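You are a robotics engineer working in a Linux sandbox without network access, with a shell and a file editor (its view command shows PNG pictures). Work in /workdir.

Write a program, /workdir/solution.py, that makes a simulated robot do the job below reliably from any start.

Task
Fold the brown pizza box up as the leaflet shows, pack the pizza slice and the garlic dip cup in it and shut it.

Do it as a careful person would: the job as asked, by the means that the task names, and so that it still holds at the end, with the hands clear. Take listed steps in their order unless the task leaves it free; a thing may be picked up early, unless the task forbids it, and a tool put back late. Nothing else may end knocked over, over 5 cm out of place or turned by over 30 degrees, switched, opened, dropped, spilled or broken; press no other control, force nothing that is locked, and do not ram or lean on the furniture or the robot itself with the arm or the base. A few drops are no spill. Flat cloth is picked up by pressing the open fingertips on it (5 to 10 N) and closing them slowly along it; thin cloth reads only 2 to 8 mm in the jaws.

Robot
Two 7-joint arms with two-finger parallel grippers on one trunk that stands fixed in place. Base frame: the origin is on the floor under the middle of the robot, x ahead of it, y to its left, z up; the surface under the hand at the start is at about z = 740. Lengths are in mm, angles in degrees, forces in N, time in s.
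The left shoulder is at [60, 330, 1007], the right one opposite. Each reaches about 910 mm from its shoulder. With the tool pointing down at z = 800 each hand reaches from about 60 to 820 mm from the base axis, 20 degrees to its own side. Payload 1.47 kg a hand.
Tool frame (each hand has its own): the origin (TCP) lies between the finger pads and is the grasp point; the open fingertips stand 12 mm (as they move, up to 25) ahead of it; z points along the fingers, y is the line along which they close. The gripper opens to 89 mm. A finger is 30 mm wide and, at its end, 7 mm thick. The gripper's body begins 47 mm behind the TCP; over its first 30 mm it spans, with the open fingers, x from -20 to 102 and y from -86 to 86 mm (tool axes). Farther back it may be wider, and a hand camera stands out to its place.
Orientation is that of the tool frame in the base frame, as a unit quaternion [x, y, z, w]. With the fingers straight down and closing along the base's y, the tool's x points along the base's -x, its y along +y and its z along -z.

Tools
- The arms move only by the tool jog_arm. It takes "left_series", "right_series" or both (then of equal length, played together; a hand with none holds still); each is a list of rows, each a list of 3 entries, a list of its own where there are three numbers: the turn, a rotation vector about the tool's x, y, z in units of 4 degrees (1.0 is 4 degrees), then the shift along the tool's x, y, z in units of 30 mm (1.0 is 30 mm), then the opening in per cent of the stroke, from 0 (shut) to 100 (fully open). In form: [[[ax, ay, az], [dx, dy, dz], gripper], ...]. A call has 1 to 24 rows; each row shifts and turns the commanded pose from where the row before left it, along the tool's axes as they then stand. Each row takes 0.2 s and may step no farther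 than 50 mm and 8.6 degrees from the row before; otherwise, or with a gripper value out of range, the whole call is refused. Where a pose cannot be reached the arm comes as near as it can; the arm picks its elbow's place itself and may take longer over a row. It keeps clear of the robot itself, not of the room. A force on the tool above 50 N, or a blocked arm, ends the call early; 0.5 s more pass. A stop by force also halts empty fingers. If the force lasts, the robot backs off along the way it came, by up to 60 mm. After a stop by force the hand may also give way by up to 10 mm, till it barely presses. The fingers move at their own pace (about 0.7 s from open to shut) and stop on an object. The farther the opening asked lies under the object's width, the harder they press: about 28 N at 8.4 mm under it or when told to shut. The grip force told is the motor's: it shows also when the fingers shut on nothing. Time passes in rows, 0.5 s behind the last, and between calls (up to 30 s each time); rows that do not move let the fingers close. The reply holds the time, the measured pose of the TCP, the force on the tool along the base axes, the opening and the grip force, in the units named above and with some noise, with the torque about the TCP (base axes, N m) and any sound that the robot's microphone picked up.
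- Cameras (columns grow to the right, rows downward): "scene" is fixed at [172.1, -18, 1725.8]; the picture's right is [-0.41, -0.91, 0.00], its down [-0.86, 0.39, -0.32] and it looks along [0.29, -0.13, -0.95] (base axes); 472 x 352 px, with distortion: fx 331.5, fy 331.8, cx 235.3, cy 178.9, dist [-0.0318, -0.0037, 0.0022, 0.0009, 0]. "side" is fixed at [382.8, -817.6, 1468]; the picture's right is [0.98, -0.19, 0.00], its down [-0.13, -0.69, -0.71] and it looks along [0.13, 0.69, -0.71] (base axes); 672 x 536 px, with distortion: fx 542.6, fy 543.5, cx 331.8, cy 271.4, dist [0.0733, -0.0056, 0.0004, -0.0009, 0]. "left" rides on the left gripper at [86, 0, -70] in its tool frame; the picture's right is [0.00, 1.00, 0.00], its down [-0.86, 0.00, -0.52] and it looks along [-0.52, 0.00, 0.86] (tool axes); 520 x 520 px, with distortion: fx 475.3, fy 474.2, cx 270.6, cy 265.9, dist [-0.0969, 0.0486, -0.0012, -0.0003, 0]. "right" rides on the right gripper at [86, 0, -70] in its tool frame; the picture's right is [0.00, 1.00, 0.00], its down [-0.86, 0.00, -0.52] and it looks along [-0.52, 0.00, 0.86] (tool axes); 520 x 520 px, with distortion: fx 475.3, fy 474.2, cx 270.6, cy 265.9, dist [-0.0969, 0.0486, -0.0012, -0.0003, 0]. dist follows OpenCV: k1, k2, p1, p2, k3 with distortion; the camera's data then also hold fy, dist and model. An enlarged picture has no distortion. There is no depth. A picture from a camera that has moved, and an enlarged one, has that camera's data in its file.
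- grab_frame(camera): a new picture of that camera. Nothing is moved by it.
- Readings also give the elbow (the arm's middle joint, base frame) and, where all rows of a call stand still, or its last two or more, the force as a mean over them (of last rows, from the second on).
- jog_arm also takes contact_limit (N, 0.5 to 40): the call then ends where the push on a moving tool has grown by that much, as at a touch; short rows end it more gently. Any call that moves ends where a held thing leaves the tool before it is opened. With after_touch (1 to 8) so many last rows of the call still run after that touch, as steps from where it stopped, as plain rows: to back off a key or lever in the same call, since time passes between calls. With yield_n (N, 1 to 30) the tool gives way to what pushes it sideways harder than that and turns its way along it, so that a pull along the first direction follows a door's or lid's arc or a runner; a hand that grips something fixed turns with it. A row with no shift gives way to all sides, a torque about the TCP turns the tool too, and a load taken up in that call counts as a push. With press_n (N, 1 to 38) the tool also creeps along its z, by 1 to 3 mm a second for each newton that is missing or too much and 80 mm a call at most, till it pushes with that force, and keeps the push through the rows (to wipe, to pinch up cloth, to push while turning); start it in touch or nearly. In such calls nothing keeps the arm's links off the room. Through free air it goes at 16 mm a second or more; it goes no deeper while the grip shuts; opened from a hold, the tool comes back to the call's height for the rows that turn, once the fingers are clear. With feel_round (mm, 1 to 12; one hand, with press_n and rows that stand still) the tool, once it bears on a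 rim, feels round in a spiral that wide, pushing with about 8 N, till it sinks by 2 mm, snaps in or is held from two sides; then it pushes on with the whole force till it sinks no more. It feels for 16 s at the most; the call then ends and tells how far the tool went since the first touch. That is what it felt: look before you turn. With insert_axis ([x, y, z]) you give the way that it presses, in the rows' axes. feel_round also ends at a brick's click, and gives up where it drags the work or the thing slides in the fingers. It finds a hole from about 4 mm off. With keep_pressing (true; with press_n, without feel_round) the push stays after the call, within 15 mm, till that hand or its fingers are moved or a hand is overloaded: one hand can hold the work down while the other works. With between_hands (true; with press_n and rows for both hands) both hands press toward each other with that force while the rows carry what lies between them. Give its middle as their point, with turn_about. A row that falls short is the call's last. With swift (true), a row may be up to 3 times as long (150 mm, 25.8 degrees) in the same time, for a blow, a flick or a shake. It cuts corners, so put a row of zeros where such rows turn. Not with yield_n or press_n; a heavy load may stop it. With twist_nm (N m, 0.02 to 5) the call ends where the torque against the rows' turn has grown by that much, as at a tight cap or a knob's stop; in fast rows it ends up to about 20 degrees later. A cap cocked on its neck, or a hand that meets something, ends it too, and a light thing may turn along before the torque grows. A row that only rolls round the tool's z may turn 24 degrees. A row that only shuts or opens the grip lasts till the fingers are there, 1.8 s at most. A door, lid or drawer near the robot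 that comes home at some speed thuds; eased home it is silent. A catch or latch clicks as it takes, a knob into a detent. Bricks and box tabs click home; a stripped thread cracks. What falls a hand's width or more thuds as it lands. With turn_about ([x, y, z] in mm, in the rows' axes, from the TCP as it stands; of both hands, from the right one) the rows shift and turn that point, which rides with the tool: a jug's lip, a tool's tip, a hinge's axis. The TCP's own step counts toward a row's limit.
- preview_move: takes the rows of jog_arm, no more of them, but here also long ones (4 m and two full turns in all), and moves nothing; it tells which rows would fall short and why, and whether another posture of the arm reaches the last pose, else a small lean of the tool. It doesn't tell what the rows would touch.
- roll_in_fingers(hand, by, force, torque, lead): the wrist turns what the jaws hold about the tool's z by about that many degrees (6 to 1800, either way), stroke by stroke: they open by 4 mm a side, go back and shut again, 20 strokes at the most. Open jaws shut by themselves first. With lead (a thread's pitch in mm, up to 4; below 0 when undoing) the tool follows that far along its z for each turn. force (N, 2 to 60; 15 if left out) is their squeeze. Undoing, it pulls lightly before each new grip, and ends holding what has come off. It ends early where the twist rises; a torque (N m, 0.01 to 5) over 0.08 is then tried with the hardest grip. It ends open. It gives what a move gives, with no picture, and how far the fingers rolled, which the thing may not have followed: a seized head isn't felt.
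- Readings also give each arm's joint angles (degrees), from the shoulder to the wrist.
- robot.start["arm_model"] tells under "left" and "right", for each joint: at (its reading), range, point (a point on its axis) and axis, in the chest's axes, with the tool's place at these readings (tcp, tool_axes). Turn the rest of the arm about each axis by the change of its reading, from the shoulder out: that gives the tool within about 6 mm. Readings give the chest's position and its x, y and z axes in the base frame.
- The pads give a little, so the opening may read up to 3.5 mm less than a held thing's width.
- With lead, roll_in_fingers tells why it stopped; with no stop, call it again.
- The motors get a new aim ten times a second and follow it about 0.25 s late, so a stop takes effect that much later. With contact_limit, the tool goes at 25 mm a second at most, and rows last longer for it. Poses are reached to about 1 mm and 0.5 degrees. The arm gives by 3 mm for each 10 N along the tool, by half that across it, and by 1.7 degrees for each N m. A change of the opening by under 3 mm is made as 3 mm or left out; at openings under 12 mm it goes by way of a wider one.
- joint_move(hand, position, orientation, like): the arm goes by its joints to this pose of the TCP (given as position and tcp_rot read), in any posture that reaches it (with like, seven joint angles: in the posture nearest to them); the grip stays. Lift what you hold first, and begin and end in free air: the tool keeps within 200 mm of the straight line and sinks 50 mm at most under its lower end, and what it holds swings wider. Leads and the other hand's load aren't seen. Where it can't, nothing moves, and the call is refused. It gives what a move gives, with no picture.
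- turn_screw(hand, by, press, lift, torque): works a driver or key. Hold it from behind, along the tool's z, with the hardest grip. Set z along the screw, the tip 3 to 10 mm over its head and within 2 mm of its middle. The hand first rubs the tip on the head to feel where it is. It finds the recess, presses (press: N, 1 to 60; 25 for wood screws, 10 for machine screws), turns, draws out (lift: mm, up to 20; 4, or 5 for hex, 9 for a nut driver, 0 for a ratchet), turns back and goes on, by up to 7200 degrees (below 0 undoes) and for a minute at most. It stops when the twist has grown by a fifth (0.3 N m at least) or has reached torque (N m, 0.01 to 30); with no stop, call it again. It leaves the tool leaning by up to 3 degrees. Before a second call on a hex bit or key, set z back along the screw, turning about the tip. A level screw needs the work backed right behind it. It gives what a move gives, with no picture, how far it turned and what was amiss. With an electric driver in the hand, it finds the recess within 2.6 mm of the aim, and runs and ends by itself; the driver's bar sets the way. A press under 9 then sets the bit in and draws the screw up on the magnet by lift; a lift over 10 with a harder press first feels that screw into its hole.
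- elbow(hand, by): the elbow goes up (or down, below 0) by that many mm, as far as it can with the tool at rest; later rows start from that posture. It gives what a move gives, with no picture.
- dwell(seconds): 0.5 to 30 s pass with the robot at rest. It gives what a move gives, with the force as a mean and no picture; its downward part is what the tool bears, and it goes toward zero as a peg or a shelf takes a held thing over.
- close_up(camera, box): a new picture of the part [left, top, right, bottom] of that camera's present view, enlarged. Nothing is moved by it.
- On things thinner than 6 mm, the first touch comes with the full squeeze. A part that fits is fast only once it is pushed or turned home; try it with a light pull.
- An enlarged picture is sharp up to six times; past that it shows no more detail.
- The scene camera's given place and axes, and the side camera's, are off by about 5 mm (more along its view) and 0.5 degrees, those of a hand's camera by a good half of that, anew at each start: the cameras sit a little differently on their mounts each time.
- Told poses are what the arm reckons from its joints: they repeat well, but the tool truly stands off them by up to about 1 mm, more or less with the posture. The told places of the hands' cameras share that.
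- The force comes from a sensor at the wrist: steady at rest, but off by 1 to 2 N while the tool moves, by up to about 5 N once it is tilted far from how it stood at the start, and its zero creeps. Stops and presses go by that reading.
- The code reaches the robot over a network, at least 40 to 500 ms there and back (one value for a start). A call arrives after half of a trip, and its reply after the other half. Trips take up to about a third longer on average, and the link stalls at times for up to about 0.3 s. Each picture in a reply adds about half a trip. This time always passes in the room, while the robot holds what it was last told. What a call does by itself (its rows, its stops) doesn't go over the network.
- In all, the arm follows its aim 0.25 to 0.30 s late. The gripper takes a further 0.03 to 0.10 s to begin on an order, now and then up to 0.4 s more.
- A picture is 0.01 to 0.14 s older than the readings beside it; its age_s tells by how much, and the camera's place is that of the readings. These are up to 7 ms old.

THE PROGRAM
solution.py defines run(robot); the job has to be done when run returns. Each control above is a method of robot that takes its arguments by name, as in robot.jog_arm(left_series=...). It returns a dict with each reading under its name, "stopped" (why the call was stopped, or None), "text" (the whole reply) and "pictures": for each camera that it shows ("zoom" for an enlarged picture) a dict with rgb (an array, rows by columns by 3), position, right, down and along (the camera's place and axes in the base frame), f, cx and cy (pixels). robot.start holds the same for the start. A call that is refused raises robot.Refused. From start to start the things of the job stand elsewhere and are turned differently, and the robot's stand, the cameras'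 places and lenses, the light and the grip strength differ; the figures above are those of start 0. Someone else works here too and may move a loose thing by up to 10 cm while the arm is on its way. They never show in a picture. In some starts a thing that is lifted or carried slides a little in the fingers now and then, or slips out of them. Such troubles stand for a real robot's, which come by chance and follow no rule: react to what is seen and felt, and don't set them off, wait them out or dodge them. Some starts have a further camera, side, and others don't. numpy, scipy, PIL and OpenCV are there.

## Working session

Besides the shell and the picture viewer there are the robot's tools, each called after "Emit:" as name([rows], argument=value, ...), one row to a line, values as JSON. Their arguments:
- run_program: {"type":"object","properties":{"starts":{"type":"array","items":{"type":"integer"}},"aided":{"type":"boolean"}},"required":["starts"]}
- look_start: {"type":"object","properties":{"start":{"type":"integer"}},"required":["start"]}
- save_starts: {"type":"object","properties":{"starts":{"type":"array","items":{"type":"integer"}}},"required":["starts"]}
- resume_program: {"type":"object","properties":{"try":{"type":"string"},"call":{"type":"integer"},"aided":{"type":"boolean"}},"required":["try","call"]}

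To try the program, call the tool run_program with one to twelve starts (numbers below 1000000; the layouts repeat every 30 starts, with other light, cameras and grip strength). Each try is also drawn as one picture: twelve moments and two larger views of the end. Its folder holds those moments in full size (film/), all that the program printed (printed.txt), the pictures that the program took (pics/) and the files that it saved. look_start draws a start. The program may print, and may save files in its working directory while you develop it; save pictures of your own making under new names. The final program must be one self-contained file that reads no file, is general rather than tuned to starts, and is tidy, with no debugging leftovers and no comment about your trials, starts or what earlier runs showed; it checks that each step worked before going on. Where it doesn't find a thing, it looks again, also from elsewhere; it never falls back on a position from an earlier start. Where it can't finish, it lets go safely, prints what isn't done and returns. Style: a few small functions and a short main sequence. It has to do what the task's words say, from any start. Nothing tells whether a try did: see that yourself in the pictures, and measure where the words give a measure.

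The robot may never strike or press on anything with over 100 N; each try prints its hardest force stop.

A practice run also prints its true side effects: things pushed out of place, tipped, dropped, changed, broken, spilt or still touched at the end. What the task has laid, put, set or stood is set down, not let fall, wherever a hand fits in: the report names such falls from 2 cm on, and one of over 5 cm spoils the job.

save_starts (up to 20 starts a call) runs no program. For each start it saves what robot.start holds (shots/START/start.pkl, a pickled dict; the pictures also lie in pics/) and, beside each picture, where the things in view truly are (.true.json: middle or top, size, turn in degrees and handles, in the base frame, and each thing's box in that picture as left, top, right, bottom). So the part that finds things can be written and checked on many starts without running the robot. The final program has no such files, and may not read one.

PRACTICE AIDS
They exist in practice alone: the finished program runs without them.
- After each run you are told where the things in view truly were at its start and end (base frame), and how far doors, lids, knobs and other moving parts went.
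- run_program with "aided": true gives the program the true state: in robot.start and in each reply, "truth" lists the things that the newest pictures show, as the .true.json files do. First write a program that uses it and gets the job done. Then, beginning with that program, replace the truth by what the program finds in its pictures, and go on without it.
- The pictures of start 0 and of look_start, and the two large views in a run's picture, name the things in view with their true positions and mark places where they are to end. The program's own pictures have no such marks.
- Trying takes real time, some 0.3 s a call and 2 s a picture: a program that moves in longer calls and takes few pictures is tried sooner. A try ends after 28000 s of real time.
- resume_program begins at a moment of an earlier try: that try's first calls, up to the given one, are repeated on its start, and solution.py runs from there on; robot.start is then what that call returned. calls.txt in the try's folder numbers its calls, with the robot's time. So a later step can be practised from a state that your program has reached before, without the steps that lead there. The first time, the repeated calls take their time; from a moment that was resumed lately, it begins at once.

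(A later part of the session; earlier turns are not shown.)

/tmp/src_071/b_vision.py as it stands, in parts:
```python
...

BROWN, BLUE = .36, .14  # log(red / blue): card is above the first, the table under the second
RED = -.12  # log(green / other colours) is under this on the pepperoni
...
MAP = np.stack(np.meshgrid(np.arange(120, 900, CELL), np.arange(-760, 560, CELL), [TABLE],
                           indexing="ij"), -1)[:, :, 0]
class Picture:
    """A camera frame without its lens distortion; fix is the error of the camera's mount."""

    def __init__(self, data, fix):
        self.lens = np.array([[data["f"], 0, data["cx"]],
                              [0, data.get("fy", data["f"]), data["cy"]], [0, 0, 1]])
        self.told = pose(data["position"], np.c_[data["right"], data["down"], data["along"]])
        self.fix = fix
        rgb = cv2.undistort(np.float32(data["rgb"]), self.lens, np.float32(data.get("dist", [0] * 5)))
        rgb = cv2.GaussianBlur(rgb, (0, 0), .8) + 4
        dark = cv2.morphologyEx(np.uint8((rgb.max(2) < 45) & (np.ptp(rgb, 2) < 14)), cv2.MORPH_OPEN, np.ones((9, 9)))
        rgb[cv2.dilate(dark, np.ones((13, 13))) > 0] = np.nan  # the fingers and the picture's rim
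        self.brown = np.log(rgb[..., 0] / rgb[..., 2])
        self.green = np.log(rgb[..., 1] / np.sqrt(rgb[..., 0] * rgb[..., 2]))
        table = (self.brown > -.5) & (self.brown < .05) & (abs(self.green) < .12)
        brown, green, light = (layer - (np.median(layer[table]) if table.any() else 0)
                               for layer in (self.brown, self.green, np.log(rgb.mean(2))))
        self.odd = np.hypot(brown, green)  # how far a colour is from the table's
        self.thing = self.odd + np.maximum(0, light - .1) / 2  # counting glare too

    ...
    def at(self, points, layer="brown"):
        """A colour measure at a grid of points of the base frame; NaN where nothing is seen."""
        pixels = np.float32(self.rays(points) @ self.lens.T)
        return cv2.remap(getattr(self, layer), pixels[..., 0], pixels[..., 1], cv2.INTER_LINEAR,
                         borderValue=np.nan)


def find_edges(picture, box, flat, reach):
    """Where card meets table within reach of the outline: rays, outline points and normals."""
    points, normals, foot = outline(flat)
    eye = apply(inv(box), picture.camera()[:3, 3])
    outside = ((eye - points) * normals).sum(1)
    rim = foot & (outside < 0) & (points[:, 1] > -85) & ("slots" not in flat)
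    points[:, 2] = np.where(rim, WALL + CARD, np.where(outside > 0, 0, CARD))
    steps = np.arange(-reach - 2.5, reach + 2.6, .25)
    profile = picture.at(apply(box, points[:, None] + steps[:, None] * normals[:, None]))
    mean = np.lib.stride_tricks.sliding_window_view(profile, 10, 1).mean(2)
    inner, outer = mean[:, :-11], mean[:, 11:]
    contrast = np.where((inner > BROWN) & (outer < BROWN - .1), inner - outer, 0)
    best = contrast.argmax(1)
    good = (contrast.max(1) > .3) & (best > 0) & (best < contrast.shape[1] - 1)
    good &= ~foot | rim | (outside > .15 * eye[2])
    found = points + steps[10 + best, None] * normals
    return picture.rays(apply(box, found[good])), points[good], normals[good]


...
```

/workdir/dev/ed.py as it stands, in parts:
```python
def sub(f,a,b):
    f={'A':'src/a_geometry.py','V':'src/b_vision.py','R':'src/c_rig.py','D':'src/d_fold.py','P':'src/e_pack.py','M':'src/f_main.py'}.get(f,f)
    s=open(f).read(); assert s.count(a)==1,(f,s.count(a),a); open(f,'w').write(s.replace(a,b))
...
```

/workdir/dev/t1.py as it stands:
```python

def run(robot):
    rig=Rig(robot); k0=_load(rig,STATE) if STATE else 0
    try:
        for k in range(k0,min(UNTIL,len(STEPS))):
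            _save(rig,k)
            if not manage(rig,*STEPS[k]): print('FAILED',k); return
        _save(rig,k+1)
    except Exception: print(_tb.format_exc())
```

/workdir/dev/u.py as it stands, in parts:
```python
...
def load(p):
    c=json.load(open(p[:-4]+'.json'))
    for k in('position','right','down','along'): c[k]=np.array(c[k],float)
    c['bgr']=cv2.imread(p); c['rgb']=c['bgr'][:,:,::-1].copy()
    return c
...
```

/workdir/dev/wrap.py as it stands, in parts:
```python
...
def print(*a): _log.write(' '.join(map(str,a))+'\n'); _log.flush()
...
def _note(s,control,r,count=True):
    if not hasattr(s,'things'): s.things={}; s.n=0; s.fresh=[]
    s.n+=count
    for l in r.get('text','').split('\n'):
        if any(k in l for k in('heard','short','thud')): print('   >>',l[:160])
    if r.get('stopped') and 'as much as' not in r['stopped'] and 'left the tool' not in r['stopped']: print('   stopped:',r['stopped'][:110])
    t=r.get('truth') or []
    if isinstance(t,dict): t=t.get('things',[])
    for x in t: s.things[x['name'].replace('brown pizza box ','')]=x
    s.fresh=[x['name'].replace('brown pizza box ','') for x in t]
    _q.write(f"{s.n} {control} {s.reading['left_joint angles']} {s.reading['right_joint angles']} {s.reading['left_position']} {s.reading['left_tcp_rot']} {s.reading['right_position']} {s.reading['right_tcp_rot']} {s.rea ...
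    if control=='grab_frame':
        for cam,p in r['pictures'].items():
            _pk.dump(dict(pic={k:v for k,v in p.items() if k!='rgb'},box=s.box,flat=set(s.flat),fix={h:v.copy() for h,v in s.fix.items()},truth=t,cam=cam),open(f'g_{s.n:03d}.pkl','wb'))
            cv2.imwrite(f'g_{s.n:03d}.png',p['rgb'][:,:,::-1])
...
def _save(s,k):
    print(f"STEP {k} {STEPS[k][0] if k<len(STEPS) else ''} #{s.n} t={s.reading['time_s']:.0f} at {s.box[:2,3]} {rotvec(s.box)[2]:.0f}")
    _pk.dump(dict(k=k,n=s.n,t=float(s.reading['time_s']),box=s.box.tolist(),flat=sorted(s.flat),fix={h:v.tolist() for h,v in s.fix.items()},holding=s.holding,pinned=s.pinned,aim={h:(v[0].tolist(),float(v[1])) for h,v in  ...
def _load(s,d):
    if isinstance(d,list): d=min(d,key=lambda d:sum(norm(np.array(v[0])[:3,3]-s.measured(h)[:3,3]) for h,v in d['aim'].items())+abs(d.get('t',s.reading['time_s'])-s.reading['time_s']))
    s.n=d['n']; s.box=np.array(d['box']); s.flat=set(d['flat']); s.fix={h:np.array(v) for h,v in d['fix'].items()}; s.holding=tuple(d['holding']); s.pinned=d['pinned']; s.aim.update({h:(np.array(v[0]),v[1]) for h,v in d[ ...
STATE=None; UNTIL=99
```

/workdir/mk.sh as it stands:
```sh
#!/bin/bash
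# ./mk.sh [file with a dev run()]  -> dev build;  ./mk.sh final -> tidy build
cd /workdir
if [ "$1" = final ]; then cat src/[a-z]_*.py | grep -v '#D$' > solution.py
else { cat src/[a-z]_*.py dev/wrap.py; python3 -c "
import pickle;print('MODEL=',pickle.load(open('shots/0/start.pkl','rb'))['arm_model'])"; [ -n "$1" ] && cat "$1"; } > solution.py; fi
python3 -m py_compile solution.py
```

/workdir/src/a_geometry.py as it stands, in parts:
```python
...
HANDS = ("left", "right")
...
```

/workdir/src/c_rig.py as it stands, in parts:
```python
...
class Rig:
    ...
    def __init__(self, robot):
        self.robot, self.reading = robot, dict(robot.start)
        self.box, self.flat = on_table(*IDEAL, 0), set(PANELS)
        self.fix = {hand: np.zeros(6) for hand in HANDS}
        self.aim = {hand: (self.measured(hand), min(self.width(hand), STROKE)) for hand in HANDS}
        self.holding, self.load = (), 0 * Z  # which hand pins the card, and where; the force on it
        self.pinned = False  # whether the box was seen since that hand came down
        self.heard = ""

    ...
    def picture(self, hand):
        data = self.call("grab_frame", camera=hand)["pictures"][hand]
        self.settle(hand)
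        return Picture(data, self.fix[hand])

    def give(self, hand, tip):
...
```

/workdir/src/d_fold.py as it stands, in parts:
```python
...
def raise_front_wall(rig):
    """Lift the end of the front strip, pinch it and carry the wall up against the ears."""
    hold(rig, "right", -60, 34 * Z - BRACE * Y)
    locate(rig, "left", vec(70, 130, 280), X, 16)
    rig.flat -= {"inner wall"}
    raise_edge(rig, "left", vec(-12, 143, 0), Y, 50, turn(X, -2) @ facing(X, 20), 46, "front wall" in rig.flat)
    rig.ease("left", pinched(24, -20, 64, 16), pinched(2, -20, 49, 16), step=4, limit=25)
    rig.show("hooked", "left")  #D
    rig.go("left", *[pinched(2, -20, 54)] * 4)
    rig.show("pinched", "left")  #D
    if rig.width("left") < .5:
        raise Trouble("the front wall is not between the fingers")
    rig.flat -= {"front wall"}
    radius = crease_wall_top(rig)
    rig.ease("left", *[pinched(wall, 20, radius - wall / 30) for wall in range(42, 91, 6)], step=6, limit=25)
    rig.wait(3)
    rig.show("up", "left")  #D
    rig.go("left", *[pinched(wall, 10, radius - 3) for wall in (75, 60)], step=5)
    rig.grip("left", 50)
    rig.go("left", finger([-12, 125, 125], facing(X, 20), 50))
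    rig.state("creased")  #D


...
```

```bash
cd /workdir; cat > dev/wb2.py <<'E'
import pickle,json,glob,sys
exec(open('src/a_geometry.py').read()+open('src/b_vision.py').read())
np.set_printoptions(precision=2,suppress=True,linewidth=220)
for d in sorted(glob.glob('runs/077_*')+glob.glob('runs/074_*')):
    out={h:[] for h in HANDS}
    for f in sorted(glob.glob(d+'/g_*.pkl')):
        g=pickle.load(open(f,'rb')); p=dict(g['pic'],rgb=cv2.imread(f[:-3]+'png')[:,:,::-1])
        P=Picture(p,np.zeros(6)); b,gr=P.at(MAP),P.at(MAP,'green')
        reg=np.isfinite(b)&(MAP[...,0]>300)&(MAP[...,0]<750)&(abs(MAP[...,1]+100)<400)
        q=np.percentile(b[reg],10); m=reg&(abs(b-q)<.12)
        out[g['cam']].append((np.median(b[m]),np.median(gr[m]),m.sum()/reg.sum()))
    for h in HANDS:
        a=np.array(out[h]); print(d[5:],h[0],'first',a[0],'brown',np.percentile(a[:,0],[0,25,50,75,100]),'green',np.percentile(a[:,1],[0,50,100]))
E
python3 dev/wb2.py
```

```text
074_start0 l first [-0.08 -0.03  0.72] brown [-0.12 -0.09 -0.08 -0.08 -0.06] green [-0.03 -0.03 -0.03]
074_start0 r first [-0.09 -0.03  0.47] brown [-0.12 -0.1  -0.09 -0.08  0.11] green [-0.04 -0.03 -0.02]
074_start10 l first [-0.06  0.02  0.5 ] brown [-0.11 -0.09 -0.08 -0.08 -0.06] green [0.02 0.02 0.02]
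074_start10 r first [-0.19 -0.02  0.43] brown [-0.25 -0.22 -0.22 -0.2  -0.19] green [-0.03 -0.02 -0.02]
074_start14 l first [-0.11 -0.01  0.48] brown [-0.14 -0.11 -0.11 -0.1  -0.1 ] green [-0.01 -0.01 -0.01]
074_start14 r first [-0.17 -0.01  0.45] brown [-0.2  -0.19 -0.19 -0.18 -0.17] green [-0.01 -0.01 -0.  ]
074_start20 l first [-0.06 -0.02  0.57] brown [-0.09 -0.07 -0.07 -0.06 -0.06] green [-0.02 -0.02 -0.02]
074_start20 r first [-0.19 -0.02  0.38] brown [-0.22 -0.19 -0.19 -0.19 -0.18] green [-0.02 -0.02 -0.01]
074_start26 l first [-0.18  0.01  0.75] brown [-0.23 -0.19 -0.19 -0.18 -0.18] green [0.   0.01 0.01]
074_start26 r first [-0.16  0.    0.33] brown [-0.2  -0.18 -0.17 -0.17  0.13] green [-0.    0.    0.01]
074_start28 l first [-0.14 -0.03  0.39] brown [-0.16 -0.12 -0.12 -0.11 -0.1 ] green [-0.03 -0.03 -0.03]
074_start28 r first [-0.21 -0.01  0.56] brown [-0.24 -0.22 -0.21 -0.2  -0.19] green [-0.02 -0.01 -0.01]
077_start31 l first [-0.18 -0.    0.67] brown [-0.21 -0.19 -0.18 -0.18  0.56] green [-0.   -0.    0.05]
077_start31 r first [-0.07 -0.01  0.37] brown [-0.11 -0.09 -0.08 -0.08 -0.07] green [-0.01 -0.01 -0.01]
077_start33 l first [-0.05 -0.02  0.83] brown [-0.09 -0.06 -0.05 -0.05 -0.04] green [-0.02 -0.02 -0.02]
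077_start33 r first [-0.16 -0.01  0.42] brown [-0.2  -0.17 -0.17 -0.16 -0.11] green [-0.01 -0.01 -0.  ]
077_start34 l first [ 0.48 -0.09  0.6 ] brown [0.44 0.46 0.47 0.47 0.48] green [-0.09 -0.09 -0.09]
077_start34 r first [-0.16  0.    0.31] brown [-0.17 -0.16 -0.15 -0.15  0.37] green [-0.   -0.    0.02]
077_start35 l first [-0.08 -0.02  0.86] brown [-0.12 -0.09 -0.09 -0.08 -0.06] green [-0.03 -0.02 -0.02]
077_start35 r first [-0.13 -0.    0.48] brown [-0.16 -0.13 -0.13 -0.13 -0.12] green [-0.01 -0.01 -0.  ]
077_start36 l first [-0.03 -0.02  0.47] brown [-0.08 -0.04 -0.04 -0.04 -0.03] green [-0.02 -0.02 -0.01]
077_start36 r first [-0.12 -0.02  0.46] brown [-0.15 -0.12 -0.12 -0.11 -0.1 ] green [-0.02 -0.02 -0.01]
077_start38 l first [-0.04 -0.02  0.53] brown [-0.07 -0.04 -0.04 -0.03 -0.01] green [-0.03 -0.03 -0.02]
077_start38 r first [-0.13 -0.01  0.36] brown [-0.16 -0.14 -0.13 -0.13 -0.12] green [-0.01 -0.01 -0.  ]
077_start39 l first [-0.08 -0.01  0.52] brown [-0.13 -0.1  -0.09 -0.09 -0.07] green [-0.01 -0.01 -0.01]
077_start39 r first [-0.1  -0.03  0.4 ] brown [-0.13 -0.1  -0.1  -0.09 -0.08] green [-0.03 -0.03 -0.03]
077_start41 l first [-0.09  0.    0.67] brown [-0.12 -0.1  -0.09 -0.09 -0.08] green [-0.    0.    0.01]
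077_start41 r first [-0.09  0.    0.32] brown [-0.12 -0.09 -0.09 -0.09 -0.08] green [-0.    0.    0.01]
```

```bash
cd /workdir; cat > dev/wb3.py <<'E'
import pickle,json,glob,sys
exec(open('src/a_geometry.py').read()+open('src/b_vision.py').read())
np.set_printoptions(precision=1,suppress=True,linewidth=220)
ims=np.array([pickle.load(open(f'shots/{s}/start.pkl','rb'))['pictures'][h]['rgb'] for s in range(130) for h in HANDS])
med=np.median(ims,0).max(2)
m=cv2.erode(np.uint8(np.percentile(ims.max(3),90,0)<60),np.ones((9,9)))>0
print(m.sum())
R=np.load('/tmp/wb.npy')
f=np.array([np.r_[np.median(cv2.GaussianBlur(i,(0,0),.8)[m],0)+4,np.percentile(cv2.GaussianBlur(i,(0,0),.8)[m].max(1)+4.,[90,99])] for i in ims])
for q in (0,2,10,50,90,98,100): print(q,np.percentile(f,q,0))
o=np.argsort(-f[:,3])[:8]
for k in o: print(R[k,:2],f[k],R[k,6:9],R[k,11:14])
ok=np.isfinite(R[:,7]); print(np.corrcoef(R[ok,7],f[ok,1]))
cv2.imwrite('pics/m.png',np.hstack([cv2.resize(ims[k][:,:,::-1],(330,330)) for k in o[:3]]+[cv2.resize(np.dstack([m*np.uint8(255)]*3),(330,330))]))
for d in ('runs/077_start34','runs/077_start36'):
  for h in HANDS:
    v=[]
    for fn in sorted(glob.glob(d+'/g_*.pkl')):
        g=pickle.load(open(fn,'rb'))
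        if g['cam']!=h: continue
        im=cv2.imread(fn[:-3]+'png')[:,:,::-1]
        P=Picture(dict(g['pic'],rgb=im),np.zeros(6)); P.g=np.float32(im[...,1]); b=P.at(MAP); gg=P.at(MAP,'g')
        reg=np.isfinite(b)&(MAP[...,0]>300)&(MAP[...,0]<750)&(abs(MAP[...,1]+100)<400)
        q=np.percentile(b[reg],10); mm=reg&(abs(b-q)<.12)
        v.append((int(np.median(gg[mm])),int(np.median(im[m][:,1]))))
    print(d,h,v[:24])
E
python3 dev/wb3.py
```

```text
15146
0 [17. 15. 12. 21. 23.]
2 [20. 17. 14. 23. 25.]
10 [22. 19. 17. 26. 28.]
50 [27. 23. 21. 31. 34.]
90 [33.  29.  26.  38.  52.1]
98 [ 37.8  32.8  29.8  48.5 161.7]
100 [ 49.  42.  38. 133. 206.]
[107.   1.] [ 25.  23.  21. 133. 160.] [ 96.6 104.  113.4] [nan nan nan]
[60.  0.] [ 33.  28.  26. 111. 123.] [108.4 115.5 127.4] [160.4 123.   86.3]
[44.  0.] [49. 42. 38. 58. 60.] [173.5 177.6 188.7] [213.2 157.4 108. ]
[21.  1.] [ 26.  24.  23.  49. 141.] [ 87.4 100.1 116.2] [nan nan nan]
[34.  1.] [38. 21. 14. 49. 52.] [132.3  98.   86.9] [nan nan nan]
[114.   0.] [36. 31. 27. 49. 51.] [139.2 148.6 163.8] [149.1 112.7  79.5]
[71.  0.] [40. 34. 30. 46. 50.] [141.6 144.8 155.8] [200.3 148.9 102.7]
[109.   0.] [39. 36. 34. 44. 46.] [138.9 155.4 180.9] [163.3 130.3  98.4]
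[[1.  0.7]
 [0.7 1. ]]
runs/077_start34 left [(102, 17), (113, 20), (99, 19), (97, 15), (94, 20), (90, 17), (96, 18), (103, 18), (100, 19), (94, 17), (112, 20), (93, 17), (98, 18)]
runs/077_start34 right [(95, 16), (101, 14), (105, 96), (92, 15), (90, 15), (92, 11), (108, 19), (97, 15), (93, 15), (82, 12), (92, 14), (98, 16), (102, 17)]
runs/077_start36 left [(119, 22), (115, 21), (112, 21), (99, 16), (127, 27), (99, 18), (115, 22), (106, 19), (114, 21), (105, 15), (119, 16), (117, 21), (110, 19), (115, 19), (109, 19), (107, 18), (114, 20), (116, 20), (91, 16), (89, 80), (111, 19), (123, 22), (133, 25), (122, 18)]
runs/077_start36 right [(84, 11), (99, 14), (88, 76), (91, 12), (96, 13), (88, 10), (97, 17), (94, 12), (100, 13), (96, 12), (90, 10), (97, 13), (102, 13), (108, 15), (102, 13), (113, 16), (84, 10), (85, 11), (88, 11), (89, 11), (93, 12), (93, 11), (87, 16)]
```

View /workdir/pics/m.png

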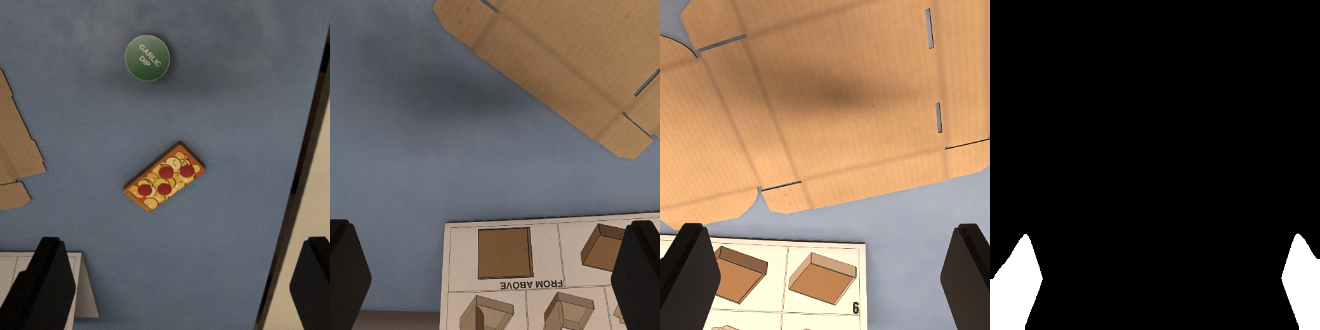

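```bash
cd /workdir; cp -r src /tmp/src_077; cat dev/ed.py; cat > /tmp/e.py <<'E'
exec(open('dev/ed.py').read())
sub('V','''BROWN, BLUE = .36, .14''','''TABLE_RGB = (105, 111, 120)  # the table's colour, to which each camera is balanced
BROWN, BLUE = .36, .14''')
sub('V','''    """A camera frame without its lens distortion; fix is the error of the camera's mount."""

    def __init__(self, data, fix):''','''    """A camera frame without its lens distortion; fix is the error of the camera's mount."""

    def __init__(self, data, fix, gain=1):''')
sub('V','''        rgb = cv2.GaussianBlur(rgb, (0, 0), .8) + 4
''','''        self.rgb = rgb = (cv2.GaussianBlur(rgb, (0, 0), .8) + 4) * np.float32(gain)
''')
sub('V','''def find_edges(''','''def white_balance(picture):
    """The gains that give the table, the bluest large thing in a view from high up, its usual colour."""
    middle = MAP[40:160, 60:270]
    brown = picture.at(middle)
    table = abs(brown - np.nanpercentile(brown, 12)) < .12
    return TABLE_RGB / np.median(picture.at(middle, "rgb")[table], 0)


def find_edges(''')
sub('R','''        self.fix = {hand: np.zeros(6) for hand in HANDS}
''','''        self.fix, self.gain = {hand: np.zeros(6) for hand in HANDS}, {}  # of the hand cameras
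''')
sub('R','''        return Picture(data, self.fix[hand])
''','''        if hand not in self.gain:
            self.gain[hand] = white_balance(Picture(data, self.fix[hand]))
            print("gain", hand, self.gain[hand] * 100)  #D
        return Picture(data, self.fix[hand], self.gain[hand])
''')
sub('D','radius - wall / 30','radius - wall / 45')
E
python3 /tmp/e.py
python3 - <<'E'
import re
s=open('/workdir/dev/wrap.py').read()
s=s.replace("fix={h:v.copy() for h,v in s.fix.items()},truth","fix={h:v.copy() for h,v in s.fix.items()},gain=dict(s.gain),truth")
s=s.replace("holding=s.holding,pinned=s.pinned,aim","holding=s.holding,load=s.load.tolist(),gain={h:v.tolist() for h,v in s.gain.items()},pinned=s.pinned,aim")
s=s.replace("s.holding=tuple(d['holding']);","s.holding=tuple(d['holding']); s.load=np.array(d.get('load',[0,0,32.])); s.gain={h:np.array(v) for h,v in d.get('gain',{h:[1,1,1] for h in HANDS}).items()};")
open('/workdir/dev/wrap.py','w').write(s)
E
cat > dev/wb4.py <<'E'
import pickle,json,glob,sys
exec(open('src/a_geometry.py').read()+open('src/b_vision.py').read())
np.set_printoptions(precision=2,suppress=True,linewidth=220)
seen=set()
for d in sorted(glob.glob('runs/*'))[::-1]:
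    s=d.split('start')[-1]
    fs=sorted(glob.glob(d+'/g_*.pkl'))[:2]
    if s in seen or len(fs)<2 or int(fs[0][-7:-4])>12: continue
    seen.add(s); o=d[5:]
    for f in fs:
        g=pickle.load(open(f,'rb')); p=dict(g['pic'],rgb=cv2.imread(f[:-3]+'png')[:,:,::-1])
        P=Picture(p,np.zeros(6)); G=white_balance(P); P=Picture(p,np.zeros(6),G)
        b=P.at(MAP[40:160,60:270]); ok=np.isfinite(b)
        o+=f" | {g['cam'][0]} {G} table {(abs(b+.13)<.12).sum()/ok.sum():.2f} card {np.median(b[b>.4]):.2f}"
    print(o)
E
python3 dev/wb4.py
```

```text
def sub(f,a,b):
    f={'A':'src/a_geometry.py','V':'src/b_vision.py','R':'src/c_rig.py','D':'src/d_fold.py','P':'src/e_pack.py','M':'src/f_main.py'}.get(f,f)
    s=open(f).read(); assert s.count(a)==1,(f,s.count(a),a); open(f,'w').write(s.replace(a,b))
def fn(f,name,new):
    """replace a whole top-level function"""
    import re
    f={'A':'src/a_geometry.py','V':'src/b_vision.py','R':'src/c_rig.py','D':'src/d_fold.py','P':'src/e_pack.py','M':'src/f_main.py'}.get(f,f)
    s=open(f).read(); a=s.index(f'def {name}('); m=re.search(r'\n\n\n(?=\S)',s[a:]); b=a+m.start()+1 if m else len(s)
    open(f,'w').write(s[:a]+new.strip('\n')+'\n'+s[b:])
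077_start41 | l [1.04 1.04 1.08] table 0.70 card 0.61 | r [1.02 1.02 1.06] table 0.37 card 0.62
077_start39 | l [0.97 0.98 1.  ] table 0.53 card 0.62 | r [1.03 1.07 1.06] table 0.41 card 0.63
077_start38 | l [0.85 0.9  0.93] table 0.54 card 0.62 | r [0.92 0.91 0.92] table 0.38 card 0.62
077_start36 | l [0.86 0.9  0.94] table 0.51 card 0.60 | r [1.26 1.28 1.27] table 0.51 card 0.63
077_start35 | l [0.94 0.97 0.99] table 0.81 card 0.61 | r [0.98 0.97 0.98] table 0.47 card 0.62
077_start34 | l [0.71 1.04 1.3 ] table 0.60 card 0.62 | r [1.15 1.12 1.11] table 0.31 card 0.64
077_start33 | l [1.08 1.13 1.17] table 0.85 card 0.61 | r [1.13 1.13 1.12] table 0.45 card 0.60
077_start31 | l [1.08 1.04 1.02] table 0.68 card 0.62 | r [0.93 0.96 0.99] table 0.42 card 0.60
074_start28 | l [0.97 0.98 0.96] table 0.41 card 0.63 | r [0.96 0.92 0.88] table 0.56 card 0.63
074_start26 | l [0.78 0.74 0.74] table 0.76 card 0.59 | r [0.96 0.95 0.95] table 0.33 card 0.59
074_start20 | l [1.01 1.05 1.08] table 0.61 card 0.61 | r [1.41 1.37 1.32] table 0.41 card 0.63
074_start14 | l [0.93 0.93 0.94] table 0.49 card 0.61 | r [1.02 0.99 0.97] table 0.45 card 0.60
074_start10 | l [0.72 0.71 0.76] table 0.52 card 0.57 | r [0.96 0.93 0.88] table 0.43 card 0.60
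074_start0 | l [0.9  0.94 0.95] table 0.72 card 0.60 | r [1.01 1.04 1.05] table 0.48 card 0.62
071_start7 | l [0.94 0.89 0.86] table 0.41 card 0.60 | r [1.07 1.02 0.98] table 0.57 card 0.61
071_start21 | l [1.14 1.07 1.01] table 0.67 card 0.62 | r [0.99 0.96 0.92] table 0.46 card 0.60
071_start16 | l [0.95 0.95 0.96] table 0.87 card 0.60 | r [0.93 0.98 0.99] table 0.38 card 0.62
055_start2 | l [1.05 1.07 1.08] table 0.81 card 0.62 | r [1.07 1.12 1.14] table 0.37 card 0.61
055_start13 | l [1.04 1.05 1.07] table 0.68 card 0.61 | r [1.17 1.14 1.14] table 0.35 card 0.62
040_start1 | l [0.85 0.87 0.88] table 0.67 card 0.60 | r [1.03 1.05 1.08] table 0.43 card 0.61
039_start8 | l [0.9  0.88 0.89] table 0.54 card 0.62 | r [0.92 0.9  0.87] table 0.38 card 0.61
039_start5 | l [1.1  1.06 1.  ] table 0.78 card 0.63 | r [1.18 1.1  1.01] table 0.46 card 0.64
039_start18 | l [1.01 0.99 0.98] table 0.72 card 0.61 | r [1.31 1.26 1.22] table 0.40 card 0.64
```

```bash
cd /workdir; ./mk.sh dev/t1.py; FAST=1 timeout 500 python3 dev/mock2.py 0 | tail -3
```

```text
0 calls 431 time 639 close  short [(362, 'left short by 34 q=[ 24.  45.  -0.  29.   0. 103.  21.]')]
```

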